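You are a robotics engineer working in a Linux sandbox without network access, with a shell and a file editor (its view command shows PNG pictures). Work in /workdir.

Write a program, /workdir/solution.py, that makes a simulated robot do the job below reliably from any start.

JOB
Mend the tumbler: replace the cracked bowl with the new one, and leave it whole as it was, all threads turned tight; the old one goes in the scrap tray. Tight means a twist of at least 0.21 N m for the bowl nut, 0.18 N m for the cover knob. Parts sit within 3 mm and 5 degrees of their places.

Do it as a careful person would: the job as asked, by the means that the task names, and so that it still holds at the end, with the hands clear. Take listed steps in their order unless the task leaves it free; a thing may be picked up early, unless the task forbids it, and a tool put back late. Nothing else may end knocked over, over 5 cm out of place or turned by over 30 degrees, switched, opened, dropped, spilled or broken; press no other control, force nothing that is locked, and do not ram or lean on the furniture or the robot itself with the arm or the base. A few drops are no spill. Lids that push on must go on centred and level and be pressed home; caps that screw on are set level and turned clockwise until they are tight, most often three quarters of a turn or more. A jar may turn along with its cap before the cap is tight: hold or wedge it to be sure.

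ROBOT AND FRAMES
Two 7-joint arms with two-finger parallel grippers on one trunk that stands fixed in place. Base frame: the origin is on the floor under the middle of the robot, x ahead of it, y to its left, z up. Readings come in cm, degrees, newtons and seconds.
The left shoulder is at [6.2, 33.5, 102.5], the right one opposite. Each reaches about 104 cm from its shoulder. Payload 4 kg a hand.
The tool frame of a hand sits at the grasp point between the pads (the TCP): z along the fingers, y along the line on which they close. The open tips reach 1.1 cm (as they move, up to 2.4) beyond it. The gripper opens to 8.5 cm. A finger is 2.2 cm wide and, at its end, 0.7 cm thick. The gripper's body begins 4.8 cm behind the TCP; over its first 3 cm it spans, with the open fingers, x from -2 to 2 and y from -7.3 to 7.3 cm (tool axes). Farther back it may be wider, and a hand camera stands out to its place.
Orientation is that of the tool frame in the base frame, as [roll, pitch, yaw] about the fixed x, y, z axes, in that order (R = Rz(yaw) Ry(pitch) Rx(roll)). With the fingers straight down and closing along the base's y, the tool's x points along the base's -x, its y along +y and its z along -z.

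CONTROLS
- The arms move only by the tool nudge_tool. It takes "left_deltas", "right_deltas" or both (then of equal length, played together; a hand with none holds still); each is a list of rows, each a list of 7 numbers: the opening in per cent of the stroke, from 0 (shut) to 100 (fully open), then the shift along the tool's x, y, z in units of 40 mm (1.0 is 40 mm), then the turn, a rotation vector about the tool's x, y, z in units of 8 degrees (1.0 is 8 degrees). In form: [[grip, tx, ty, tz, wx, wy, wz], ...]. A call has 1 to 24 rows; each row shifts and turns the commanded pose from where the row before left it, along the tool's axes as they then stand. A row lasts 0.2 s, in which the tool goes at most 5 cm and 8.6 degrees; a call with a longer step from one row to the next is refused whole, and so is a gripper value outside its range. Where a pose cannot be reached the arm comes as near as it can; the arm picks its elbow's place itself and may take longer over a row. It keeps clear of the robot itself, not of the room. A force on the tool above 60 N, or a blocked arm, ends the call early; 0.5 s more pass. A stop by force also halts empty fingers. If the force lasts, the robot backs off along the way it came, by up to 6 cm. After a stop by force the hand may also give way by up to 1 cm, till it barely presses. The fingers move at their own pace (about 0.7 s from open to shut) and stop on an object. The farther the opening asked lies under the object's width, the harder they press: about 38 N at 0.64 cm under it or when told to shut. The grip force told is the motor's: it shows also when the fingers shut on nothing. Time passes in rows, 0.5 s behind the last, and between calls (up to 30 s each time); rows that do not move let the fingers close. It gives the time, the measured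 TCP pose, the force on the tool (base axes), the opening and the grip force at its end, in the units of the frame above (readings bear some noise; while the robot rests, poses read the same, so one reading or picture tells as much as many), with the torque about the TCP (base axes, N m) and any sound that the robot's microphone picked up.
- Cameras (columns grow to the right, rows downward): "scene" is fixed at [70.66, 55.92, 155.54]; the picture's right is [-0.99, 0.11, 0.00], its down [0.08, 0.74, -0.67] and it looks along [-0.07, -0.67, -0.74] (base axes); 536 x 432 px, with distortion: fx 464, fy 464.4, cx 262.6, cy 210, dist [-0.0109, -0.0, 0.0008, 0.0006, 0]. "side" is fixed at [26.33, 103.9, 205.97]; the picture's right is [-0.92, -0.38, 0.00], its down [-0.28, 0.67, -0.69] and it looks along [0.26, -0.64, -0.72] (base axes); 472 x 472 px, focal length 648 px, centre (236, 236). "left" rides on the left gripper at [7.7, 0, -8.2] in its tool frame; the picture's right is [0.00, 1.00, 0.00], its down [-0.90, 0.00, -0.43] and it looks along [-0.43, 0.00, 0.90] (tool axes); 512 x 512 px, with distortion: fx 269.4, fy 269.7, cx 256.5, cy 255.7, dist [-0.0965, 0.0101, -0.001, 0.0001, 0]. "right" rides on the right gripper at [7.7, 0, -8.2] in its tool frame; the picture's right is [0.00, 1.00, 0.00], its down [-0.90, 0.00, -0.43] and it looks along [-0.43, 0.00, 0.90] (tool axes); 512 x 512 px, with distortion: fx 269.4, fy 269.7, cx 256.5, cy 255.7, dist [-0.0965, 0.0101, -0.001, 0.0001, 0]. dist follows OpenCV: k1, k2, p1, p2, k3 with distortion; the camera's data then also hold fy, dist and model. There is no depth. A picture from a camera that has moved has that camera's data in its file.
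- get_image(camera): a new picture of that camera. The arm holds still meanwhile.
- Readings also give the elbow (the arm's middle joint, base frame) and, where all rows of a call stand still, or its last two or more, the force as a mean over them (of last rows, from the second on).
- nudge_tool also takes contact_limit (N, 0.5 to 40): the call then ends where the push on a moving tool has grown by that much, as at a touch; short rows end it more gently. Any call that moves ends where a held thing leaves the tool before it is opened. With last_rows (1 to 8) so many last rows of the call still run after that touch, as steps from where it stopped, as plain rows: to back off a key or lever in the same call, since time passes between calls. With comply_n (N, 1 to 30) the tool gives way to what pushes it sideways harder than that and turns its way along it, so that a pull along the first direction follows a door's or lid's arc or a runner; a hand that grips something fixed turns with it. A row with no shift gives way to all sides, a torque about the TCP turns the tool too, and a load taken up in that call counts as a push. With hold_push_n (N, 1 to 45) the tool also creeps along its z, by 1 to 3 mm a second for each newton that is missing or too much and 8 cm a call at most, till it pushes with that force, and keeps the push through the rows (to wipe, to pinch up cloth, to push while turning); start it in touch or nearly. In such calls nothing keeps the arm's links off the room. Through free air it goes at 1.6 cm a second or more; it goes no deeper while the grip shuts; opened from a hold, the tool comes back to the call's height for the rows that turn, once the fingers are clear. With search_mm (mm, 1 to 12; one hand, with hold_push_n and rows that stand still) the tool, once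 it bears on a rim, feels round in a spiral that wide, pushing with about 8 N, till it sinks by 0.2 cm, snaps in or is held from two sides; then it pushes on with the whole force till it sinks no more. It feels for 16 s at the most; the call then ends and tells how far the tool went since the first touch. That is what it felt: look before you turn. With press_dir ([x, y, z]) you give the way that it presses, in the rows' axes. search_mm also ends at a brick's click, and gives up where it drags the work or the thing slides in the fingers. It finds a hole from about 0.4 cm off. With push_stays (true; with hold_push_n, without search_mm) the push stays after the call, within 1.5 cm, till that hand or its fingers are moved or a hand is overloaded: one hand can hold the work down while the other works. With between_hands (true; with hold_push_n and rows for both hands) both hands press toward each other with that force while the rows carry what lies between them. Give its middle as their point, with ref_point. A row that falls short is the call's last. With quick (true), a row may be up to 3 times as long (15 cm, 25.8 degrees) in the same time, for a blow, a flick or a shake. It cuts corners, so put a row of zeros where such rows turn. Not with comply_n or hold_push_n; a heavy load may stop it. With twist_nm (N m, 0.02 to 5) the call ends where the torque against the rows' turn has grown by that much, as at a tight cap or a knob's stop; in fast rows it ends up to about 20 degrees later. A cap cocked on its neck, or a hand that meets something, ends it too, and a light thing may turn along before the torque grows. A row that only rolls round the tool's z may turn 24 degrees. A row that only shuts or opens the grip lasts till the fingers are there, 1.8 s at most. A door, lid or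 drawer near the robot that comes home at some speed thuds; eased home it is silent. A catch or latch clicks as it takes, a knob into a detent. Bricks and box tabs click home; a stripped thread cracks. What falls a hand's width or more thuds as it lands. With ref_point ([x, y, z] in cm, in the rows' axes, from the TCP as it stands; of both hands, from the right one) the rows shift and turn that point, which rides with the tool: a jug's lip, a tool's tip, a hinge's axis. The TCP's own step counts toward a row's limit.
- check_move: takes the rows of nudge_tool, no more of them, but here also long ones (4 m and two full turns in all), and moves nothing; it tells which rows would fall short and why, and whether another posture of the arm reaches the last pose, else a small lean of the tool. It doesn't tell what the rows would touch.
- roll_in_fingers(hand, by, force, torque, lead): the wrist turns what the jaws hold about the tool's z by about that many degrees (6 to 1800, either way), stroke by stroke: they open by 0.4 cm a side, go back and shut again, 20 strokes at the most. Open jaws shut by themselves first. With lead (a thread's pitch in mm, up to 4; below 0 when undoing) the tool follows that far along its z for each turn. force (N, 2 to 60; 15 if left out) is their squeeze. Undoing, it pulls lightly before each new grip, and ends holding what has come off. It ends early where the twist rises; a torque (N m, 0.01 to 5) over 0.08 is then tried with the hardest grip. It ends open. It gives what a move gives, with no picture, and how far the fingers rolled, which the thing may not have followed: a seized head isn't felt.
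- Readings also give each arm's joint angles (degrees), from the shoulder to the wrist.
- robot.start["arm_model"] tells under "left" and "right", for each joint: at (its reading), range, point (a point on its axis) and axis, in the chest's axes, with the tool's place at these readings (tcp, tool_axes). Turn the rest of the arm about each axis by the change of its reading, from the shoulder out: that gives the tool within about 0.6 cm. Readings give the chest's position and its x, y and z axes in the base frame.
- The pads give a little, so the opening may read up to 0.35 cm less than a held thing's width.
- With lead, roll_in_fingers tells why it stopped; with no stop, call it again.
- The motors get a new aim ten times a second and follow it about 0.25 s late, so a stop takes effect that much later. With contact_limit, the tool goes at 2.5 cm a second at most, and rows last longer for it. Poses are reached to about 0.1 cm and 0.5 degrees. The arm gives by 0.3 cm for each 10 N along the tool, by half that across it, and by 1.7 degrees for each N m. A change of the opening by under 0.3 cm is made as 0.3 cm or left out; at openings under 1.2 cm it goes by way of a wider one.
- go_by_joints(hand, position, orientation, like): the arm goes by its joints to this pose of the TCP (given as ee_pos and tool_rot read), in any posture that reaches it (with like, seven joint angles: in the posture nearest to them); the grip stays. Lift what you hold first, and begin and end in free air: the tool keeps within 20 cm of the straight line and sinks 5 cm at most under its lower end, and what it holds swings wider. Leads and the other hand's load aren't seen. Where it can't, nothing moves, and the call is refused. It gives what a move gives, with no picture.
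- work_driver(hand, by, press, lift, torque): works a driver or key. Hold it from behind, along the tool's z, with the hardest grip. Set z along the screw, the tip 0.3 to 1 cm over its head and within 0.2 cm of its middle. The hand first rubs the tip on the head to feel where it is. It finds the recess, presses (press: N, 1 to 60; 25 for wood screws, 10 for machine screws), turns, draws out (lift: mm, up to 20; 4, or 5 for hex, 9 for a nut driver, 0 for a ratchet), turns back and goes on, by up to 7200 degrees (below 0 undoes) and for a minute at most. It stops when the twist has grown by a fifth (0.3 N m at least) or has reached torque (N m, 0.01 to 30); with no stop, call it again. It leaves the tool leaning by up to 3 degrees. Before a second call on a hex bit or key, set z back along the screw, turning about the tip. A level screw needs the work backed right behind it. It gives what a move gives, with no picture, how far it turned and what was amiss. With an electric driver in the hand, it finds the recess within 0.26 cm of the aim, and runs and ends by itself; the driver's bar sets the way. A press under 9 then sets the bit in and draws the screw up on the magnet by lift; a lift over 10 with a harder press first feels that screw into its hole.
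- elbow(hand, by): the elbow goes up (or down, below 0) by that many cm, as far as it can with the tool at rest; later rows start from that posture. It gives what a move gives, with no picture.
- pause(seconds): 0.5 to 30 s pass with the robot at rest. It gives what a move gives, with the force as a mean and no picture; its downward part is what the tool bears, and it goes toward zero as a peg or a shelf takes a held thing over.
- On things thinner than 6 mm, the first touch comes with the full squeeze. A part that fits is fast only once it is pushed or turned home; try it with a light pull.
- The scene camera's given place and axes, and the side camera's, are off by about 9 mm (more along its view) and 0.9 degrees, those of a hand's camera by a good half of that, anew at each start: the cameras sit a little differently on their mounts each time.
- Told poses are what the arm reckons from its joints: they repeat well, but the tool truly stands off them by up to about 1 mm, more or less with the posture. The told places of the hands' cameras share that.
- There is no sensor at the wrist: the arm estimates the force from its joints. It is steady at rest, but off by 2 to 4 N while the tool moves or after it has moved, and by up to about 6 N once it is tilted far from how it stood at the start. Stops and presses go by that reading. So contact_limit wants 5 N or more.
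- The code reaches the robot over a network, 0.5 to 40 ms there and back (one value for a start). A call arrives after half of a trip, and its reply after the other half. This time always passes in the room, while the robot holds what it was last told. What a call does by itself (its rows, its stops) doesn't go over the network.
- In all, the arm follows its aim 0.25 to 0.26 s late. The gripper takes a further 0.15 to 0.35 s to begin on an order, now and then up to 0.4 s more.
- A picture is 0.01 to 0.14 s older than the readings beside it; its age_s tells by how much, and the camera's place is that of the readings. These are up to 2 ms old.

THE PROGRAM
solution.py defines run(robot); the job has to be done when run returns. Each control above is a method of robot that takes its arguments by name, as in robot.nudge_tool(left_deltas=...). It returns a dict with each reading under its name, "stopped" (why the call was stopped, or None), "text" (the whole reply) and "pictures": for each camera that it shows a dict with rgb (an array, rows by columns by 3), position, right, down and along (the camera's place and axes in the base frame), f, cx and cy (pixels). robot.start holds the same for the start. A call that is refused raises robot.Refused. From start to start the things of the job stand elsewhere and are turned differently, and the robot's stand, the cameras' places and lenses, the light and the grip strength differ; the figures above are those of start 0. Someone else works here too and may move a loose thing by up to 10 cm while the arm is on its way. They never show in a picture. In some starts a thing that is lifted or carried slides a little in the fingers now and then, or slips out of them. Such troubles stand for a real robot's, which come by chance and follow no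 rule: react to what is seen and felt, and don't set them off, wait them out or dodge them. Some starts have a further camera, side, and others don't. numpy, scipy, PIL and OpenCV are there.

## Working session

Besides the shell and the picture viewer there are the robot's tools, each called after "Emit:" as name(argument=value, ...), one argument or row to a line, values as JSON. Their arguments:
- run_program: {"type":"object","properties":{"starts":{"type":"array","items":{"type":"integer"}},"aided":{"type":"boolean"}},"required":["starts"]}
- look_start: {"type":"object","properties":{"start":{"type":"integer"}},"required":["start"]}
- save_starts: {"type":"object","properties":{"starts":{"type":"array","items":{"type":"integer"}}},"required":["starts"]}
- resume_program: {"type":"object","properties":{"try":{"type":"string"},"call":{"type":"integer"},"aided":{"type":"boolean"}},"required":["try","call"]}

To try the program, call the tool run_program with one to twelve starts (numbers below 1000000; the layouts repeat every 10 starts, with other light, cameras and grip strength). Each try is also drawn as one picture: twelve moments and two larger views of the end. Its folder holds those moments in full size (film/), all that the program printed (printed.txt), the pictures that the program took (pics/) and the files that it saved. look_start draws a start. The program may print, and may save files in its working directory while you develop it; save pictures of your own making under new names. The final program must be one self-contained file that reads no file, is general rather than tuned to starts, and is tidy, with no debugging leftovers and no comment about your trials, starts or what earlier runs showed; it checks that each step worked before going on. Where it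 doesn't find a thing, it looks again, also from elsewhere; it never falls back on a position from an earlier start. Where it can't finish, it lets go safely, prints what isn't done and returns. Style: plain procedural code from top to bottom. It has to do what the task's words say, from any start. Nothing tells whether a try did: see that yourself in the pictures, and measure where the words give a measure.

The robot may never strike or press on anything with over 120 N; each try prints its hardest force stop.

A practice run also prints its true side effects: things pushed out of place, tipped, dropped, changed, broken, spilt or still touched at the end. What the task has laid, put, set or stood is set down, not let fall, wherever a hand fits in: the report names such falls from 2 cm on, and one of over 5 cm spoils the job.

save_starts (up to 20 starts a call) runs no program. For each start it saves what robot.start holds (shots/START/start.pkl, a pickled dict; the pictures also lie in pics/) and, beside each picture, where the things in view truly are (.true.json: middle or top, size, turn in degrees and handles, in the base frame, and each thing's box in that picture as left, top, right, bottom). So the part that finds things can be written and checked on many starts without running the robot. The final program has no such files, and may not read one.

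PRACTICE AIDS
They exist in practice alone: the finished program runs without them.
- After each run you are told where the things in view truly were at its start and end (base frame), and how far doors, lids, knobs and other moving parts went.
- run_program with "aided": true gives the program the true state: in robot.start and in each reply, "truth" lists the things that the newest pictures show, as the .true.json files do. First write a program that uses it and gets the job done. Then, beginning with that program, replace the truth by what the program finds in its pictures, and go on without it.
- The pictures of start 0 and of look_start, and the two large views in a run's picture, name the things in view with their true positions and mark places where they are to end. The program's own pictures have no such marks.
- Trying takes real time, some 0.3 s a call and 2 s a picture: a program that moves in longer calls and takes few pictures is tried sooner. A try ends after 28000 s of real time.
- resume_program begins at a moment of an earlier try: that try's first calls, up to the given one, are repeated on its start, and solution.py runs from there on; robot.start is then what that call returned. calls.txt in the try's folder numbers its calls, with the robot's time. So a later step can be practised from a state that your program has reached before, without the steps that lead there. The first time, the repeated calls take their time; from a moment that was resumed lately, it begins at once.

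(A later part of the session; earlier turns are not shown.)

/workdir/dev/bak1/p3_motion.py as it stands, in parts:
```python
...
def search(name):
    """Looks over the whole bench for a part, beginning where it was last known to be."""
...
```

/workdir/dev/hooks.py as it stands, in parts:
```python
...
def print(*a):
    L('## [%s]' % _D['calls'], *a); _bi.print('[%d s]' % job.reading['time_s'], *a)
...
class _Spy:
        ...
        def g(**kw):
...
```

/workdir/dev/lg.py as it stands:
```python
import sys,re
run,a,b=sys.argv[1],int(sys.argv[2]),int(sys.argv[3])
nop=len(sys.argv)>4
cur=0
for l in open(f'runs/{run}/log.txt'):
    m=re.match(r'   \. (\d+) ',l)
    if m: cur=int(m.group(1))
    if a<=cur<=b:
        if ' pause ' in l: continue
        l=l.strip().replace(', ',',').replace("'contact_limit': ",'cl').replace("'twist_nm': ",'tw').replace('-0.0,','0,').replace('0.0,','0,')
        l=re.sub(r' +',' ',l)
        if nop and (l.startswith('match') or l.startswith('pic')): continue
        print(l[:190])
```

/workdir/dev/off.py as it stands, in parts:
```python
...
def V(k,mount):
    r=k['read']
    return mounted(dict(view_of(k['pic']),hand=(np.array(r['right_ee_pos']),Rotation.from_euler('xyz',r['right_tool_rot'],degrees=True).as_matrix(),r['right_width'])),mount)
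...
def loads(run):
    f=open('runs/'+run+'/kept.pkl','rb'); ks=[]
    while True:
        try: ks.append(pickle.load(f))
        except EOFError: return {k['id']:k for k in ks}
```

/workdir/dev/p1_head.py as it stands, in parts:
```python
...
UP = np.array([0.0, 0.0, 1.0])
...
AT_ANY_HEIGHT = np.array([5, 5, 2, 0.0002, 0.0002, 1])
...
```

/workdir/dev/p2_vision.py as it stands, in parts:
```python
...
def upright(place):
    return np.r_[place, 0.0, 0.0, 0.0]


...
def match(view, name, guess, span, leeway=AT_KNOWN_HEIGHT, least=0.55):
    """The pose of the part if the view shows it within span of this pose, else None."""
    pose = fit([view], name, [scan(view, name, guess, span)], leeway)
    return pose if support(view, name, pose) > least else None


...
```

```bash
cd /workdir && python3 - <<'E'
exec(open('dev/off.py').read())
for run in ('012_start22','012_start35'):
  ks=loads(run)
  for i,k in ks.items():
    if i<27 and i not in(3,4,5,6) or run[-1]=='5' and i>26 and i%2: print(run[-2:],i,k['step'][-8:],k['tag'][-16:],np.round(k['read']['right_ee_pos']).astype(int),np.round(k['read']['right_joint angles']).astype(int))
E
```

```text
22 1 er cover ist/find_tumbler [ 42 -27 124] [  0 -20 -11  99   4  61 -12]
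22 2 er cover ist/find_tumbler [ 61 -17 101] [  5  21 -15  97  11  34  -8]
22 7 er cover ist/find_tumbler [ 66 -15  99] [ 12  49 -14  43  11  89  -4]
22 8 ide knob set_aside/survey [ 42 -27 124] [ -1 -20 -12  99   4  61 -13]
22 9 ide knob nd_rod/look_down [ 60 -17  98] [  8  38 -16  65  10  78  -6]
22 10 ide knob set_aside/on_rod [ 67 -15  98] [ 12  50 -14  42  11  89  -4]
22 11 de cover set_aside/survey [ 42 -27 124] [ 67 -23  24  99  37  72 -44]
22 12 de cover nd_rod/look_down [ 60 -17  98] [ 38  42  44  66 -28  83  20]
22 13 de cover set_aside/on_rod [ 67 -15  98] [ 30  52  41  42 -31  93  14]
22 14 side nut set_aside/survey [ 42 -27 124] [ 49 -21  16  98  27  68 -35]
22 15 side nut nd_rod/look_down [ 60 -17  99] [ 32  39  32  66 -20  81  15]
22 16 side nut set_aside/on_rod [ 66 -15  99] [ 26  50  30  42 -23  92  10]
22 17 side nut set_aside/survey [ 42 -27 124] [122  32 152 100 -34  73  29]
22 18 side nut nd_rod/look_down [ 63 -21 100] [166 -50 120  59  41  90  23]
22 19 side nut set_aside/on_rod [ 66 -15 100] [175 -65  91  43  71 107  16]
22 20 side nut xamine/look_down [ 59 -33 100] [144 -60  87  73  62 101   6]
22 21 side nut xamine/look_down [ 58 -31 100] [144 -59  87  75  61 100   4]
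22 22 side nut p/locate/examine [ 63 -26  81] [ 151  -58  126   86   43   52 -144]
22 23 e washer set_aside/survey [ 42 -27 124] [ 87 -28  31  99  46  81 -54]
22 24 e washer nd_rod/look_down [ 60 -17  98] [166 -50 114  67  44  88 -26]
22 25 e washer set_aside/on_rod [ 66 -15  98] [175 -64  96  44  67 104 -23]
22 26 old bowl set_aside/survey [ 42 -27 124] [ 98 -31  33  99  52  87 -60]
35 1 er cover ist/find_tumbler [ 42 -27 124] [ -1 -20 -11  99   4  61 -12]
35 2 er cover ist/find_tumbler [ 63 -19 101] [  3  22 -14  95  10  34  -8]
35 7 er cover ist/find_tumbler [ 68 -18  99] [  9  51 -14  39  11  91  -4]
35 8 ide knob set_aside/survey [ 42 -27 124] [ -1 -20 -12  98   4  62 -12]
35 9 ide knob nd_rod/look_down [ 61 -20  98] [  7  39 -14  64   9  79  -6]
35 10 ide knob set_aside/on_rod [ 68 -18  98] [  9  51 -12  39  10  91  -3]
35 11 de cover set_aside/survey [ 42 -27 124] [ 78 -26  28 100  42  76 -49]
35 12 de cover nd_rod/look_down [ 61 -20  98] [165 -48 120  66  40  86 -24]
35 13 de cover set_aside/on_rod [ 68 -18  98] [175 -57 122  42  46  96 -16]
35 14 side nut set_aside/survey [ 42 -27 124] [ 72 -25  26 100  39  74 -48]
35 15 side nut nd_rod/look_down [ 61 -20  98] [ 38  44  53  66 -34  85  23]
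35 16 side nut set_aside/on_rod [ 68 -18  98] [ 28  54  49  41 -38  95  16]
35 17 e washer set_aside/survey [ 42 -27 124] [105  38 151 100 -46  83  39]
35 18 e washer nd_rod/look_down [ 61 -20  98] [ 44  52  75  66 -50  94  32]
35 19 e washer set_aside/on_rod [ 68 -18  98] [ 31  59  70  40 -56 102  20]
35 20 old bowl set_aside/survey [ 42 -27 124] [104  38 152 100 -46  84  41]
35 21 old bowl nd_rod/look_down [ 61 -20  98] [ 45  54  78  66 -52  95  33]
35 22 old bowl set_aside/on_rod [ 68 -18  98] [ 32  60  73  41 -58 103  22]
35 23 old bowl t_aside/lay_down [75 11 91] [ 47  70  71  34 -71  72  19]
35 24 old bowl ist/scrap/survey [ 42 -27 124] [113  35 152 100 -40  78  35]
35 25 old bowl xamine/look_down [73 10 86] [ 53  70  67  50 -71  64  28]
35 26 old bowl p/locate/examine [75 11 86] [ 48  72  67  38 -70  67  21]
35 27 new bowl nd_rod/look_down [ 61 -20  98] [ 44  52  76  67 -50  93  33]
35 29 new bowl p/locate/examine [ 65 -57  86] [ 14  59  72  93 -79  57  55]
35 31 new bowl d_pose/held_pose [ 67 -18 103] [ 52  47  82  80 -62  71  40]
35 33 new bowl st/put_on/on_rod [ 68 -18  98] [ 32  59  70  42 -55 101  22]
35 35 n washer xamine/look_down [ 47 -31  86] [ 49  51  79 110 -54  69  53]
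35 37 n washer d_pose/held_pose [ 55 -31  77] [ 39  64  68  99 -65  67  52]
35 39 n washer nd_rod/look_down [ 61 -20  98] [ 44  52  75  67 -50  93  32]
35 41 t_on nut nd_rod/look_down [ 61 -20  98] [ 44  52  74  67 -49  93  32]
35 43 t_on nut p/locate/examine [ 61 -73  80] [-18  74  69  44 -64  88  23]
35 45 t_on nut d_pose/held_pose [ 68 -18  98] [ 32  58  69  41 -54 101  21]
35 47 t_on nut st/put_on/on_rod [ 68 -18  98] [13 50  0 41  0 89  1]
35 49 on cover xamine/look_down [ 65 -39  86] [-4 42  4 80 -3 50  3]
35 51 on cover d_pose/held_pose [ 71 -40  80] [-5 54  3 68 -4 50  3]
35 53 on cover nd_rod/look_down [ 61 -20  98] [13 38 -1 65  0 78  0]
35 55 _on knob nd_rod/look_down [ 61 -20  98] [13 38 -1 64  0 78  0]
35 57 _on knob p/locate/examine [56 -4 81] [27 50 -5 75  5 55 -2]
35 59 _on knob d_pose/held_pose [ 68 -18  98] [13 50 -1 40  1 90  0]
35 61 _on knob st/put_on/on_rod [ 68 -19  98] [14 50  3 40 -2 90  2]
35 63 old bowl xamine/look_down [72 10 86] [ 28  60 -14  48  15  48  -7]
35 65 da> None /<lambda>/survey [ 42 -27 124] [ 18 -19   0  99  13  62 -21]
```

```bash
cd /workdir && python3 dev/lg.py 012_start22 466 478 | cut -c1-185; echo; python3 dev/lg.py 012_start33 397 404 | cut -c1-185; echo; grep -h "HELD\|LOWER" runs/012_start{22,33,35}/log.txt | sed 's/array//g;s/np.float64//g;s/  */ /g' | cut -c1-130 | grep -v "onto 7"
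```

```text
. 467 n x1 g55 [0.04,-0.02,0.01,0,0,-0.02] t1056 p[72.28,-66.89,86.0] r[180,-7.9,-26.5] F[-0.7,2.0,1.4] T-0.05 w4.68
AIM off [ 0.42 0.05 -0.07] False
. 468 n x1 g55 [-0.34,0.23,-0.12,-0.07,0.1,0.49] t1057 p[71.88,-66.98,86.11] r[179.9,-7.9,-27.0] F[0.9,1.2,0.1] T-0.1 w4.68
. 469 n x16 g55 [-0.96,0,6.85,0,0,0.0] {cl7} t1061 p[71.88,-66.99,79.16] r[179.9,-7.9,-27.0] F[0.8,0.3,1.2] T-0.04 w4.68
. 470 n x1 g20 [0,0,0,0,0,0.0] t1062 p[71.87,-67.0,79.18] r[179.9,-7.9,-27.0] F[0.9,0.5,1.0] T-0.04 w2.95
pic 86 (call 471) slide_onto_rod/held_pose/held_pose
match cover pic 86 near [ 72.01 -67.08 74.07] -> [ 72. -67.067 74.137 0.007 0.001 0. ] sup 0.98 err [ 0. -0.07 0.14]
HELD cover (array([-0.001,-0.009,-0.069]),array([ 0.143,-0.002,-0.99 ])) true (array([-0.05 ,-0.068, 0.063]),np.float64(0.0))
. 472 n x4 g20 [1.33,0,-9.43,0,0,0.0] t1064 p[71.84,-66.92,88.68] r[-180,-8.1,-26.9] F[0.4,1.2,0.5] T-0.18 w2.95
. 473 n x13 g20 [-9.83,-34.16,-13.7,4.29,0,-30.55] t1067 p[67.92,-30.68,100.88] r[179.8,-8.0,3.6] F[0.1,1.2,-0.7] T-0.18 w2.95
. 474 n x6 g20 [0.96,-16.05,0.14,1.89,0,-13.48] t1068 p[66.24,-14.6,100.88] r[179.9,-7.9,17.6] F[0.5,1.1,-0.2] T-0.18 w2.95
pic 87 (call 475) slide_onto_rod/held_pose/held_pose
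match cover pic 87 near [ 66.39 -14.56 95.77] -> [ 66.353 -14.575 95.286 -0.007 0.006 0. ] sup 1.00 err [-0.05 -0.08 0.19]
HELD cover (array([-0.107, 0.001, 0.473]),array([ 0.132,-0.007,-0.991])) true (array([-0.066,-0.057, 0.666]),np.float64(0.0))
. 476 n x24 g20 [-0.83,0,5.94,0,0,0.0] {cl6} t1074 p[66.37,-14.55,95.62] r[-179.9,-8.0,17.6] F[-0.3,1.6,1.0] T-0.14 w2.95 STOP stopped in row 24 (right hand): the force on the tool chan
. 477 n x5 g20 [-0.17,0,1.23,0,0,0.0] {cl6} t1075 p[66.38,-14.55,95.61] r[-179.9,-8.0,17.6] F[0.3,1.5,2.0] T-0.08 w2.95 STOP stopped in row 3 (right hand): the force on the tool changed
LOWER cover onto 89.97 above 0.53
## [477] Setback: the cover did not go down onto its seat.
. 478 n x11 g20 [0.73,-0.01,-5.22,0,0,0.0] {cl12} t1078 p[66.36,-14.53,100.84] r[180,-8.0,17.6] F[-0.1,0.4,0.2] T-0.16 w2.95

. 397 n x3 g20 [1.19,0,-8.48,0,0,0.0] t822 p[75.69,-30.97,88.38] r[-179.7,-8.0,2.1] F[-0.5,-0.2,-0.9] T0.1 w3.01
AIM off [-0.1 0.05 -0.19] False
. 398 n x5 g20 [0.79,-3.69,-12.21,0.44,0,-3.14] t824 p[74.62,-27.36,100.61] r[-179.9,-7.9,5.2] F[-0.4,0.8,-0.2] T0.18 w3.01
. 399 n x6 g20 [-1.79,-16.77,-0.25,1.96,0,-13.98] t825 p[69.52,-11.28,100.68] r[179.9,-8.2,19.5] F[0.6,1.1,-1.6] T0.09 w3.01
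. 400 n x1 g20 [0.15,0,-0.07,0.08,-0.2,0.16] t826 p[69.64,-11.12,100.75] r[-180,-8.2,19.4] F[-0.3,1.1,-1.0] T0.04 w3.01
pic 57 (call 401) slide_onto_rod/held_pose/held_pose
match cover pic 57 near [ 69.85 -11.05 95.7 ] -> [ 69.872 -11.043 95.737 0.002 0.008 0. ] sup 1.00 err [-0.03 0.06 0.14]
HELD cover (array([ 0.027, 0.004,-0.033]),array([ 0.147,-0.007,-0.989])) true (array([0.015,0.067,0.104]),np.float64(0.0))
. 402 n x24 g20 [-0.8,0,5.72,0,0,0.0] {cl6} t830 p[69.7,-11.19,97.53] r[-180,-8.2,19.4] F[-1.3,-0.1,2.9] T-0.01 w3.01 STOP stopped in row 16 (right hand): the force on the tool changed 
. 403 n x14 g20 [-0.47,0,3.23,0,0,0.0] {cl6} t831 p[69.69,-11.19,97.52] r[179.9,-8.2,19.4] F[-1.4,-0.2,0.2] T-0.02 w3.01 STOP stopped in row 3 (right hand): the force on the tool change
LOWER cover onto 89.92 above 2.55
## [403] Setback: the cover did not go down onto its seat.
. 404 n x7 g20 [0.46,0.01,-3.22,0,0,0.0] {cl12} t833 p[69.79,-11.18,100.76] r[-179.6,-7.9,19.3] F[-1.8,0.1,-0.1] T-0.08 w3.01

 HELD new bowl (([-0.038, 0.01 , 0.007]), ([ 0.421, -0.005, -0.907])) true (([-0.061, -0.003, 0.047]), (0.0))
 HELD new bowl (([-0.07 , 0.009, -0.021]), ([ 0.429, -0.003, -0.903])) true (([-0.081, 0.032, 0.093]), (0.0))
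 LOWER new bowl onto 83.57 above 0.10
 HELD washer (([0.028, 0.019, 0. ]), ([ 0.002, -0.003, -1. ])) true (([-0.068, -0.027, 0.069]), (0.0))
 HELD washer (([-0.014, -0. , 0.001]), ([ 0.002, 0.003, -1. ])) true (([-0.012, 0.041, 0.109]), (0.0))
 LOWER washer onto 89.17 above -0.01
 HELD nut (([ 0.015, -0.001, 0. ]), ([-0., 0., -1.])) true (([-0.006, 0.031, 0.069]), (1.0))
 HELD nut (([-0.012, -0.014, -0.001]), ([ 0.002, 0. , -1. ])) true (([-0.024, -0.048, 0.119]), (1.0))
 LOWER nut onto 90.55 above -0.02
 HELD cover (([-0.001, -0.009, -0.069]), ([ 0.143, -0.002, -0.99 ])) true (([-0.05 , -0.068, 0.063]), (0.0))
 HELD cover (([-0.107, 0.001, 0.473]), ([ 0.132, -0.007, -0.991])) true (([-0.066, -0.057, 0.666]), (0.0))
 LOWER cover onto 89.97 above 0.53
 HELD cover (([ 0.005, 0.003, -0.083]), ([ 0.143, -0.005, -0.99 ])) true (([-0.071, 0.008, 0.06 ]), (0.0))
 HELD cover (([-0.004, -0.006, -0.065]), ([ 0.139, -0.006, -0.99 ])) true (([-0.103, -0.023, 0.116]), (0.0))
 LOWER cover onto 89.97 above -0.01
 HELD knob (([ 0.006, -0.03 , -0.001]), ([ 0.002, 0.002, -1. ])) true (([-0.054, -0.043, 0.069]), (2.0))
 HELD knob (([ 0.008, -0.031, 0.001]), ([-0.002, 0.003, -1. ])) true (([ 0.012, -0.008, 0.069]), (2.0))
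 LOWER knob onto 94.05 above -0.07
 HELD new bowl (([-0.015, -0.018, 0.01 ]), ([ 0.424, 0.004, -0.906])) true (([ 0.014, -0.039, 0.028]), (0.0))
 HELD new bowl (([-0.031, -0.019, -0.008]), ([ 0.427, 0.004, -0.904])) true (([-0.074, 0.036, 0.066]), (0.0))
 LOWER new bowl onto 83.52 above 0.00
 HELD washer (([0.101, 0.019, 0.001]), ([-0. , 0.002, -1. ])) true (([0.015, 0.02 , 0.02 ]), (0.0))
 HELD washer (([ 0.07 , -0.005, 0.002]), ([-0.002, -0.002, -1. ])) true (([0.107, 0.003, 0.01 ]), (0.0))
 LOWER washer onto 89.12 above 0.01
 HELD nut (([ 0.03 , -0.004, 0. ]), ([ 0.005, 0.002, -1. ])) true (([ 0.016, -0.027, 0.019]), (0.0))
 HELD nut (([ 0.019, -0.02 , -0. ]), ([ 0.002, 0.002, -1. ])) true (([ 0.051, 0.018, -0.01 ]), (0.0))
 LOWER nut onto 90.50 above -0.01
 HELD cover (([ 0.026, 0.008, -0.029]), ([ 0.146, -0.007, -0.989])) true (([0.012, 0.075, 0.022]), (0.0))
 HELD cover (([ 0.027, 0.004, -0.033]), ([ 0.147, -0.007, -0.989])) true (([0.015, 0.067, 0.104]), (0.0))
 LOWER cover onto 89.92 above 2.55
 HELD cover (([-0.032, -0.006, -0.062]), ([ 0.143, -0.003, -0.99 ])) true (([-0.054, 0.036, 0.012]), (0.0))
 HELD cover (([-0.033, -0.009, -0.065]), ([ 0.143, -0.002, -0.99 ])) true (([-0.034, 0.014, 0.075]), (0.0))
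 LOWER cover onto 89.92 above -0.02
 HELD knob (([-0.003, -0.026, -0.001]), ([-0.007, 0.002, -1. ])) true (([0.02 , 0.002, 0.02 ]), (2.0))
 HELD knob (([-0.012, -0.027, 0. ]), ([-0.002, 0.003, -1. ])) true (([-0.02 , -0.036, 0.009]), (2.0))
 LOWER knob onto 94.00 above -0.03
 HELD new bowl (([-0.049, 0.009, 0.038]), ([ 0.423, -0.005, -0.906])) true (([0.005, 0.047, 0.112]), (0.0))
 HELD new bowl (([-0.048, -0. , 0.045]), ([ 0.421, 0.002, -0.907])) true (([-0.003, -0.021, 0.151]), (0.0))
 LOWER new bowl onto 83.60 above 0.01
 HELD washer (([0.089, 0.024, 0.001]), ([-0.002, 0. , -1. ])) true (([0.008, 0.001, 0.1 ]), (0.0))
 HELD washer (([0.075, 0.029, 0.001]), ([-0. , 0.002, -1. ])) true (([0.047, 0.029, 0.09 ]), (0.0))
 LOWER washer onto 89.20 above 0.02
 HELD nut (([0.023, 0.011, 0. ]), ([ 0.003, 0.002, -1. ])) true (([-0.026, 0.045, 0.1 ]), (1.0))
 HELD nut (([ 0.014, 0. , -0. ]), ([-0.003, 0.003, -1. ])) true (([-0.007, -0.012, 0.12 ]), (1.0))
 LOWER nut onto 90.58 above -0.07
 HELD cover (([ 0.047, 0.005, -0.049]), ([ 0.149, -0.003, -0.989])) true (([-0.046, 0.027, 0.094]), (0.0))
 HELD cover (([ 0.043, 0.004, -0.045]), ([ 0.149, -0.003, -0.989])) true (([ 0.023, -0.019, 0.114]), (0.0))
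 LOWER cover onto 90.00 above 0.00
 HELD knob (([-0.002, -0.019, -0.001]), ([ 0.005, 0.005, -1. ])) true (([-0.024, 0.027, 0.1 ]), (0.0))
 HELD knob (([-0. , -0.002, 0.001]), ([ 0.002, -0.002, -1. ])) true (([-0.001, -0.024, 0.13 ]), (0.0))
 LOWER knob onto 94.08 above 0.01
```

```bash
cd /workdir && cat > dev/tw.py <<'E'
import sys,re
for run in sys.argv[1:]:
    on=False; out=''
    for l in open(f'runs/{run}/log.txt'):
        if l.startswith('STEP'):
            if on: print(out)
            on=l.startswith(('STEP put_on nut','STEP put_on knob')); out=run+' '+l[12:16]+': '
        m=re.match(r"   \. (\d+) n x(\d+) g(\d+) \[(.*?)\] (.*)",l)
        if on and m:
            d=[float(v) for v in m[4].split(',')]
            if m[3]=='20' and d[5]>20: out+=' |%s%s '%('' if 'STOP' not in l else 'S', '' if 'STOP' not in l else re.search(r'row (\d+)',l)[1])
            if m[3]=='45' and abs(d[5])>1: out+='(%d)'%round(100*float(re.search(r' T(\S+)',l)[1]))
        if on and 'TWIST' in l: out+='%d '%round(100*float(l.split()[1]))
        if on and l.startswith('##'): out+=l.strip()[2:]
E
python3 dev/tw.py 012_start22 012_start33 012_start35; cat runs/012_start35/printed.txt | tail -5; ls runs/012_start35
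```

```text
012_start22 nut :  | -8 (-11) | -2 (-13) | -12 (-7) | 6 (-7) | -12 (-9) | -9 (-15) | 3 (-6) |S11 (-9)32 12 19 23 32 31 3 22 39 16 45  [453] The nut is tight: 0.27 N m.
012_start22 knob:  | 3 (-21) | 0 (-7) | -6 (-1) | -8 (-11) | 4 (-14) | 4 (-8) | -10 (-6) |S11 (5)12 45 46 35 39 37 31 44 27 31  [578] The knob is tight: 0.36 N m.
012_start33 nut :  | 19 (-8)8 16 8 4 (-4) |S13 (-10)1 15 16 3 (11) | 6 (0) | -12 (17) | -1 (6) | 0 (10) |S11 (11)11 5 19 6 (-8) |S4 (10)-2 -1 3 0 (2) |S4 (10)13 12 21 10 27 31 36 43 25 27  [378] The nut is tight: 0.27 N m.
012_start33 knob:  | -13 (-4) | -4 (5) | 6 (16) | 8 (6) |S3 17 21 1 4 (-2) |S2 (6)9 12 4 5 (6) | 0 (11) |S11 (22)18 11 9 11 (3) | 1 (9) |S7 (4)32 14 40 52 57 28 18 42 24 36  [531] The knob is tight: 0.37 N m.
012_start35 nut :  | -1 (-7) | 9 (9) |S4 (-21)15 14 6 -2 (-2) |S5 (5)5 8 3 0 (-8) |S3 (8)6 28 23 6 17 5 3 -3 (18) | 8 (6) | 0 (21) | -11 (-5) |S3 (2)-1 4 -10 -4 (-3) | -3 (-10) |S3 -4 14 26 27 29 36 42 35 14 56  [367] The nut is tight: 0.33 N m.
012_start35 knob:  |S2 (8)10 -2 -2 0 (-28) |S2 (-1)14 1 3 9 (6) |S12 (1)11 -10 -2 -12 (9) | 15 (0) |S4 (-13)-4 18 17 15 (16) | 1 (3) | 11 (-21) |S3 (-12)10 16 -14 -26 (10) | 4 (-11) | 2 (-16) |S2 (-3)4 2 13 7 (-9) |S3 (7)29 15 29 37 43 41 42 59 61 53  [528] The knob is tight: 0.46 N m.
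[733 s] The nut is tight: 0.33 N m.
[967 s] The knob is tight: 0.46 N m.
[982 s] The tumbler is mended and the cracked bowl is in the tray.
calls.txt
film
film.png
kept.pkl
log.txt
pics
printed.txt
solution.py
state_0.pkl
state_102.pkl
state_16.pkl
state_160.pkl
state_176.pkl
state_194.pkl
state_201.pkl
state_227.pkl
state_251.pkl
state_373.pkl
state_396.pkl
state_534.pkl
state_540.pkl
state_86.pkl
```

```bash
cd /workdir && python3 dev/lg.py 012_start22 144 175 | grep -v "^pic\|AIM\|TRAY" | cut -c1-175; echo; python3 dev/lg.py 012_start33 172 197 | grep -v "^pic\|AIM\|TRAY" | cut -c1-175
```

```text
. 144 n x2 g20 [0,0,-0.2,0,0,0.0] {cl7} t355 p[66.45,-14.56,93.46] r[180,-0.1,167.6] F[1.8,0.3,-0.7] T-0.05 w2.95
. 145 n x7 g20 [0,0,0,0,0,150.0] t357 p[66.46,-14.49,93.42] r[179.8,0.1,17.8] F[1.7,-0.3,-0.5] T0.04 w2.95
. 146 n x10 g20 [0,0,-4.78,0,0,0.0] {cl12} t360 p[66.47,-14.6,98.31] r[179.9,0,18.0] F[0.8,0.8,-0.9] T-0.11 w2.95
. 147 n x6 g20 [-6.21,15.73,0,0,0,16.2] t361 p[64.15,-27.12,98.29] r[-179.8,0.4,5.6] F[2.3,1.4,1.0] T0.02 w1.64 STOP stopped in row 5 (right hand): the held thing left the too
## [147] Setback: the nut slipped out of the fingers.
. 148 n x1 g55 [0,0,0,0,0,0.0] t362 p[64.15,-27.13,98.29] r[-179.9,0.4,5.6] F[2.0,0.9,0.4] T-0.02 w4.63
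. 149 n x3 g55 [-0.01,0,-1.38,0,0,0.0] {cl12} t364 p[64.12,-27.11,99.66] r[-179.9,0.4,5.6] F[1.4,0.5,0.7] T0.01 w4.63
. 150 n x11 g55 [-13.24,-1.21,-29.36,-2.13,40.38,5.31] t367 p[41.95,-26.99,123.99] r[-179.7,-40.1,-0.2] F[-2.7,2.2,2.4] T-0.22 w4.63
match new bowl pic 17 near [ 68.49 -42.67 74.97] -> [ 68.524 -42.592 75.075 0. 0. 0. ] sup 0.97 err [-0.08 0.11 0.18]
. 152 n x11 g55 [9.7,2.12,30.01,20.02,-36.54,-55.01] t372 p[62.91,-20.98,99.63] r[180,0,57.5] F[1.0,0.6,1.7] T-0.09 w4.63
match old bowl pic 18 near [ 66.44 -14.57 83.57] -> [ 66.45 -14.549 83.492 -0. -0. 0. ] sup 0.93 err [ 0.05 -0.05 -0.01]
match nut pic 18 near [ 66.44 -14.57 90.07] -> [ 66.457 -14.547 89.546 -0. 0. 0. ] sup 0.85
. 154 n x3 g55 [7.27,-0.41,0,0,0,-0.0] t374 p[66.12,-15.17,99.68] r[-179.9,-0.1,57.5] F[0.8,0.9,0.7] T-0.07 w4.63
. 155 n x1 g55 [0.68,-0.05,0.01,-0.1,-0.1,0.06] t374 p[66.24,-15.0,99.69] r[180,-0.1,57.5] F[0.3,0.7,-0.5] T-0.08 w4.63
match nut pic 19 near [ 66.46 -14.55 89.55] -> [ 66.703 -14.179 89.545 -0. -0. 0. ] sup 0.73
TRI nut [ 66.441 -14.488 88.663 -0. 0. 0. ] sup 0.67 0.69 axis [ 66.442 -14.573] base [ 66.4 -14.6 74. 0. ]
. 157 n x7 g55 [-18.61,5.38,0,0,0,11.16] t377 p[59.1,-32.99,99.66] r[180,-0.2,46.1] F[0.5,0.2,0.7] T0.06 w4.63
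match nut pic 20 near [ 64.15 -27.12 74.07] -> None true [ 62.5 -25.8 74. ]
match nut pic 20 near [ 62.6 -25.8 74.07] -> [ 62.495 -25.822 73.809 0. -0. 0. ] sup 1.00 err [-0.01 -0.02 -0.19]
. 159 n x1 g55 [-0.19,-1.91,0,0,0,-1.48] t381 p[57.65,-31.9,99.58] r[179.9,0,47.6] F[1.3,0.6,0.5] T0.03 w4.63
. 160 n x1 g55 [0.49,-0.09,-0.09,0.1,0,-0.17] t382 p[57.94,-31.42,99.67] r[-179.9,0,47.6] F[1.4,1.6,0.7] T0.03 w4.63
match nut pic 21 near [ 62.49 -25.82 74.07] -> [ 62.529 -25.822 73.649 0. -0. 0. ] sup 0.94 err [ 0.03 -0.02 -0.35]
. 162 n x21 g55 [1.05,-4.84,0.54,16.73,-2.95,159.21] t386 p[62.44,-26.07,99.73] r[179.9,12.2,-112.1] F[0.3,1.3,0.9] T-0.06 w4.63
. 163 n x24 g55 [2.48,0,11.69,0,0,0.0] {cl6} t392 p[62.52,-25.89,87.69] r[179.9,12.3,-112.0] F[0,1.8,0.3] T-0.11 w4.63
. 164 n x14 g55 [1.45,0,6.82,0,0,0.0] {cl6} t395 p[62.51,-25.81,80.68] r[179.9,12.3,-112.0] F[-0.2,1.3,0.0] T-0.15 w4.63
match nut pic 22 near [ 62.53 -25.82 73.65] -> [ 62.615 -25.626 73.649 -0. -0. 0. ] sup 0.89 err [ 0.11 0.17 -0.35]
TRI nut [ 62.539 -25.829 73.951 -0. -0. 0. ] sup 0.94 0.87 err [ 0.04 -0.03 -0.05] axis [ 66.442 -14.573] base [ 66.4 -14.6 74. 0. ]
. 166 n x1 g55 [0.28,-0.03,-0.13,0.15,0.3,0.24] t396 p[62.47,-26.15,80.84] r[-179.6,12.0,-112.4] F[-0.5,1.9,0.6] T0.01 w4.63
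. 167 n x9 g55 [0.83,0,3.91,0,0,0.0] {cl7} t398 p[62.42,-26.09,76.79] r[-179.7,12.0,-112.4] F[0,0.4,-0.1] T0.16 w4.63
. 168 n x1 g20 [0,0,0,0,0,0.0] t400 p[62.42,-26.1,76.79] r[-179.7,12.0,-112.4] F[-0.4,0.4,-0.1] T0.12 w3.0
. 169 n x24 g20 [-2.47,0,-11.6,0,0,0.0] {cl12} t405 p[62.44,-26.18,88.63] r[-179.7,12.0,-112.4] F[0.3,1.2,-0.7] T-0.06 w3.0
. 170 n x20 g20 [-2.05,0,-9.67,0,0,0.0] {cl12} t410 p[62.36,-26.13,98.42] r[-179.7,12.0,-112.4] F[0,1.1,-0.7] T-0.09 w3.0
. 171 n x2 g20 [4.24,-0.93,-0.9,-1.63,0,-7.66] t411 p[61.74,-30.51,98.35] r[-179.8,12.2,-104.8] F[-0.4,2.4,-0.3] T-0.08 w3.0
. 172 n x14 g20 [34.93,15.98,5.05,-14.33,0,-67.42] t414 p[56.0,-69.29,86.26] r[-180,11.5,-35.7] F[0.8,1.0,-0.5] T0.01 w3.0
. 173 n x16 g20 [1.66,0,7.82,0,0,0.0] {cl6} t418 p[56.03,-69.23,78.19] r[-180,11.6,-35.7] F[0.9,0.9,-1.0] T0.16 w3.0
. 174 n x13 g20 [0.64,0,3.03,0,0,0.0] {cl6} t420 p[56.11,-69.24,76.79] r[-180,11.5,-35.7] F[0.8,1.4,-0.1] T-0.03 w3.0 STOP stopped in row 10 (right hand): the force on the too
LOWER nut onto 74.07 above -0.00
. 175 n x1 g55 [0,0,0,0,0,0.0] t422 p[56.1,-69.23,76.79] r[-180,11.5,-35.7] F[0.9,1.5,-0.2] T-0.02 w4.63
STEP set_aside washer call 175 t 421.5 cpu 19 axis [ 66.442 -14.573 74.069] table 74.0688208664176 mount [ 7.269 -0.409 -7.641 -0.346 -0.344 1.54 ]

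. 172 n x14 g20 [0,0,-6.57,0,0,0.0] {cl12} t429 p[69.91,-11.17,98.17] r[-179.9,0.2,19.4] F[-1.4,0.4,0.2] T-0.09 w3.01
. 173 n x6 g20 [-7.93,14.5,0,0,0,15.53] t431 p[65.35,-27.05,98.22] r[-179.9,0.1,3.8] F[0.2,1.0,0.9] T0.06 w3.01
. 174 n x15 g20 [-1.06,40.65,12.2,0,0,38.82] t435 p[54.17,-67.04,86.08] r[179.9,0,-35.0] F[-0.3,0.8,-0.1] T0.04 w3.01
. 175 n x16 g20 [0,0,8.0,0,0,0.0] {cl6} t437 p[54.15,-67.04,82.1] r[179.9,0,-35.0] F[-1.6,0.9,2.1] T0.23 w1.68 STOP stopped in row 8 (right hand): the held thing left the tool
## [175] Setback: the washer slipped out of the fingers.
. 176 n x1 g55 [0,0,0,0,0,0.0] t438 p[54.16,-67.03,82.09] r[179.9,0,-35.0] F[-1.7,0.9,2.1] T0.22 w4.69
. 177 n x2 g55 [0,0.01,-4.82,0,0,0.0] t439 p[54.13,-66.99,86.88] r[179.9,0,-35.0] F[-1.0,1.7,0.7] T0.07 w4.69
. 178 n x19 g55 [-11.1,-34.88,-39.66,12.3,38.76,-33.52] t444 p[42.07,-27.0,124.02] r[179.7,-39.9,0.1] F[-0.9,-0.7,0.9] T-0.15 w4.69
match new bowl pic 20 near [ 59.18 -40.1 74.92] -> [ 59.13 -40.079 74.931 0. -0. 0. ] sup 0.98 err [-0.07 0.12 0.03]
. 180 n x12 g55 [13.46,0.88,31.89,20.68,-36.31,-56.81] t448 p[66.2,-17.46,99.13] r[-179.7,0,59.3] F[-0.6,1.3,1.8] T0.11 w4.69
match old bowl pic 21 near [ 69.83 -11.19 83.52] -> [ 69.834 -11.201 83.476 -0. -0. 0. ] sup 0.89 err [ 0.03 -0. -0.02]
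match washer pic 21 near [ 69.83 -11.19 89.12] -> [ 69.813 -11.221 89.155 -0. -0. 0. ] sup 0.87 err [16.21 56.08 15.16]
. 182 n x3 g55 [7.24,-0.03,0,0,0,0.0] t450 p[69.93,-11.2,99.11] r[-179.8,-0.1,59.2] F[0.6,0.6,1.0] T0.15 w4.69
match washer pic 22 near [ 69.81 -11.22 89.16] -> [ 70. -10.867 89.155 -0. -0. 0. ] sup 0.74 err [16.4 56.43 15.15]
TRI washer [ 69.855 -11.149 88.457 0. 0. 0. ] sup 0.78 0.73 err [16.25 56.15 14.46] axis [ 69.834 -11.189] base [ 69.8 -11.2 74. 0. ]
. 184 n x6 g55 [-15.61,4.08,0,0,0,14.4] t452 p[63.77,-26.15,99.14] r[-179.7,-0.2,44.8] F[-1.2,1.1,0.9] T0.09 w4.69
. 185 n x16 g55 [-32.76,29.22,12.2,0,0,39.89] t456 p[46.95,-67.74,86.9] r[-179.7,0,4.9] F[-1.4,2.6,0.0] T0.19 w4.69
match washer pic 23 near [ 54.15 -67.04 74.02] -> [ 53.567 -67.327 73.38 -0. -0. 0. ] sup 1.00 err [-0.03 -0.03 -0.62]
. 187 n x6 g55 [6.27,-1.69,0,0,0,40.56] t457 p[53.58,-67.35,86.94] r[-179.9,0.1,-35.9] F[-1.6,0.9,-0.2] T0.05 w4.69
. 188 n x13 g55 [0,0,6.35,0,0,0.0] {cl6} t460 p[53.55,-67.35,80.54] r[-179.9,0.2,-35.7] F[-1.0,1.0,0.9] T0.21 w4.69
match washer pic 24 near [ 53.57 -67.33 73.38] -> [ 53.329 -67.143 73.381 0. -0. 0. ] sup 0.95 err [-0.27 0.16 -0.62]
TRI washer [ 53.562 -67.307 73.892 -0. 0. 0. ] sup 0.99 0.98 err [-0.04 -0.01 -0.11] axis [ 69.834 -11.189] base [ 69.8 -11.2 74. 0. ]
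. 190 n x1 g55 [-0.02,-0.01,0,0,0,-0.01] t462 p[53.54,-67.35,80.55] r[-179.9,0.1,-35.7] F[-1.1,1.1,1.0] T0.21 w4.69
. 191 n x9 g55 [0,0,4.0,0,0,0.0] {cl7} t464 p[53.47,-67.31,76.62] r[-179.9,0.2,-35.7] F[-0.7,1.2,2.3] T0.14 w4.69
. 192 n x1 g20 [0,0,0,0,0,0.0] t465 p[53.47,-67.33,76.65] r[-179.9,0.2,-35.7] F[-0.7,1.2,2.6] T0.13 w2.97
. 193 n x4 g20 [0,0,-9.58,0,0,0.0] t466 p[53.57,-67.26,86.24] r[-179.9,0.2,-35.7] F[-0.5,1.3,0.5] T0.01 w2.97
. 194 n x6 g20 [9.14,-14.86,0,0,0,-13.42] t468 p[68.94,-59.0,86.15] r[179.9,0.1,-22.2] F[-0.7,1.4,1.0] T0.11 w2.97
. 195 n x17 g20 [0,0,8.0,0,0,0.0] {cl6} t472 p[68.93,-58.97,78.2] r[179.9,0,-22.3] F[-0.7,2.1,1.0] T0.07 w2.97
. 196 n x13 g20 [0,0,3.1,0,0,0.0] {cl6} t475 p[69.01,-59.0,76.65] r[179.9,0,-22.3] F[-2.0,0.4,0.4] T0.18 w2.97 STOP stopped in row 10 (right hand): the force on the tool chang
LOWER washer onto 74.02 above 0.00
. 197 n x1 g55 [0,0,0,0,0,0.0] t476 p[68.92,-58.98,76.64] r[179.9,0,-22.3] F[-1.8,0.8,0.5] T0.16 w4.69
STEP set_aside old bowl call 197 t 475.8 cpu 18 axis [ 69.834 -11.189 74.02 ] table 74.01959975561459 mount [ 7.236 -0.028 -7.931 -0.351 -0.35 1.541]
```

```bash
cd /workdir && cat > dev/t17.py <<'E'
exec(open('dev/off.py').read())
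for run in ('012_start22','012_start33','012_start35','009_start20','009_start21','009_start23'):
    ks=loads(run); first=None
    for i,k in ks.items():
        if 'held_pose' in k['tag'] and k['held'] in ('washer','nut','knob'):
            v=V(k,k['mount']); tcp,tool,_=v['hand']
            res=[]
            for dz in (0,0.5):
                p=match(v,k['held'],upright(tcp+tool@k['hold']+dz*UP),0.6,AT_ANY_HEIGHT)
                res.append(np.full(3,np.nan) if p is None else (p[:3]-tcp)@tool-k['hold'])
            if first is not None and first[0]==i-1: print(run,k['held'],first[1].round(2),'diff',(res[0]-first[1]).round(2),'from wrong guess',(res[1]-first[1]).round(2))
            first=(i,res[0])
E
python3 dev/t17.py
```

```text
012_start22 washer [-0.13  0.    0.18] diff [ 0.01 -0.01 -0.04] from wrong guess [ 0.01 -0.01 -0.04]
012_start22 nut [-0.03 -0.    0.05] diff [ 0.17 -0.01 -0.25] from wrong guess [ 0.18 -0.01 -0.25]
012_start22 knob [ 0.06 -0.03 -0.07] diff [-0.12  0.    0.15] from wrong guess [-0.63 -0.01 -0.25]
012_start33 washer [-0.09 -0.    0.23] diff [-0.02 -0.    0.  ] from wrong guess [-0.02 -0.    0.  ]
012_start33 nut [-0.01 -0.01  0.05] diff [ 0.03 -0.01 -0.05] from wrong guess [ 0.03 -0.01 -0.05]
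012_start33 knob [ 0.04 -0.02 -0.06] diff [-0.06 -0.    0.07] from wrong guess [-0.06 -0.    0.06]
012_start35 washer [-0.11 -0.01  0.25] diff [-0.01  0.   -0.01] from wrong guess [-0.01  0.   -0.01]
012_start35 nut [-0.    0.01  0.03] diff [ 0.03 -0.   -0.05] from wrong guess [ 0.04 -0.01 -0.06]
012_start35 knob [ 0.04 -0.02 -0.05] diff [-0.08  0.01  0.11] from wrong guess [ 0.23 -0.14 -0.28]
009_start20 washer [0.01 0.05 0.03] diff [-0.19 -0.03  0.19] from wrong guess [-0.19 -0.03  0.19]
009_start20 nut [ 0.06  0.02 -0.01] diff [-0.01 -0.01  0.  ] from wrong guess [ 0.01 -0.   -0.01]
009_start20 knob [ 0.09  0.01 -0.07] diff [-0.06  0.01  0.07] from wrong guess [-0.06  0.01  0.07]
009_start21 washer [-0.2   0.01  0.23] diff [-0.01  0.    0.01] from wrong guess [-0.  0. -0.]
009_start21 nut [ 0.06  0.01 -0.03] diff [ 0.01  0.01 -0.  ] from wrong guess [ 0.04  0.01 -0.03]
009_start21 knob [ 0.14  0.04 -0.05] diff [-0.05 -0.03  0.06] from wrong guess [-0.73 -0.04 -0.22]
009_start21 knob [ 0.02  0.02 -0.01] diff [-0.03 -0.01  0.03] from wrong guess [-0.63 -0.01 -0.26]
009_start21 knob [ 0.06  0.02 -0.04] diff [-0.03 -0.02  0.03] from wrong guess [-0.03 -0.01  0.03]
009_start21 knob [ 0.02  0.02 -0.03] diff [-0.02 -0.02  0.02] from wrong guess [-0.59 -0.03 -0.39]
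009_start21 knob [ 0.07  0.02 -0.02] diff [-0.09 -0.02  0.08] from wrong guess [ 0.24 -0.04 -0.39]
009_start21 knob [ 0.1   0.02 -0.  ] diff [-0.03 -0.02  0.05] from wrong guess [ 0.21  0.04 -0.3 ]
009_start23 washer [-0.03  0.05  0.05] diff [-0.23 -0.03  0.22] from wrong guess [-0.24 -0.03  0.23]
009_start23 nut [0.01 0.03 0.05] diff [ 0.02  0.   -0.05] from wrong guess [ 0.02  0.   -0.04]
009_start23 knob [-0.01  0.01  0.01] diff [-0.01 -0.    0.02] from wrong guess [-0.73 -0.01 -0.16]
009_start23 knob [-0.    0.02 -0.01] diff [-0.04 -0.01  0.06] from wrong guess [-0.74 -0.01 -0.14]
009_start23 knob [ 0.02  0.01 -0.02] diff [-0.02 -0.02  0.04] from wrong guess [-0.75 -0.02 -0.13]
009_start23 knob [-0.04  0.01  0.02] diff [-0.02 -0.01  0.03] from wrong guess [-0.69 -0.01 -0.22]
009_start23 knob [-0.    0.01 -0.01] diff [-0.03 -0.01  0.04] from wrong guess [-0.65 -0.02 -0.28]
009_start23 knob [ 0.02  0.01 -0.01] diff [-0.05 -0.02  0.05] from wrong guess [-0.72 -0.02 -0.2 ]
```

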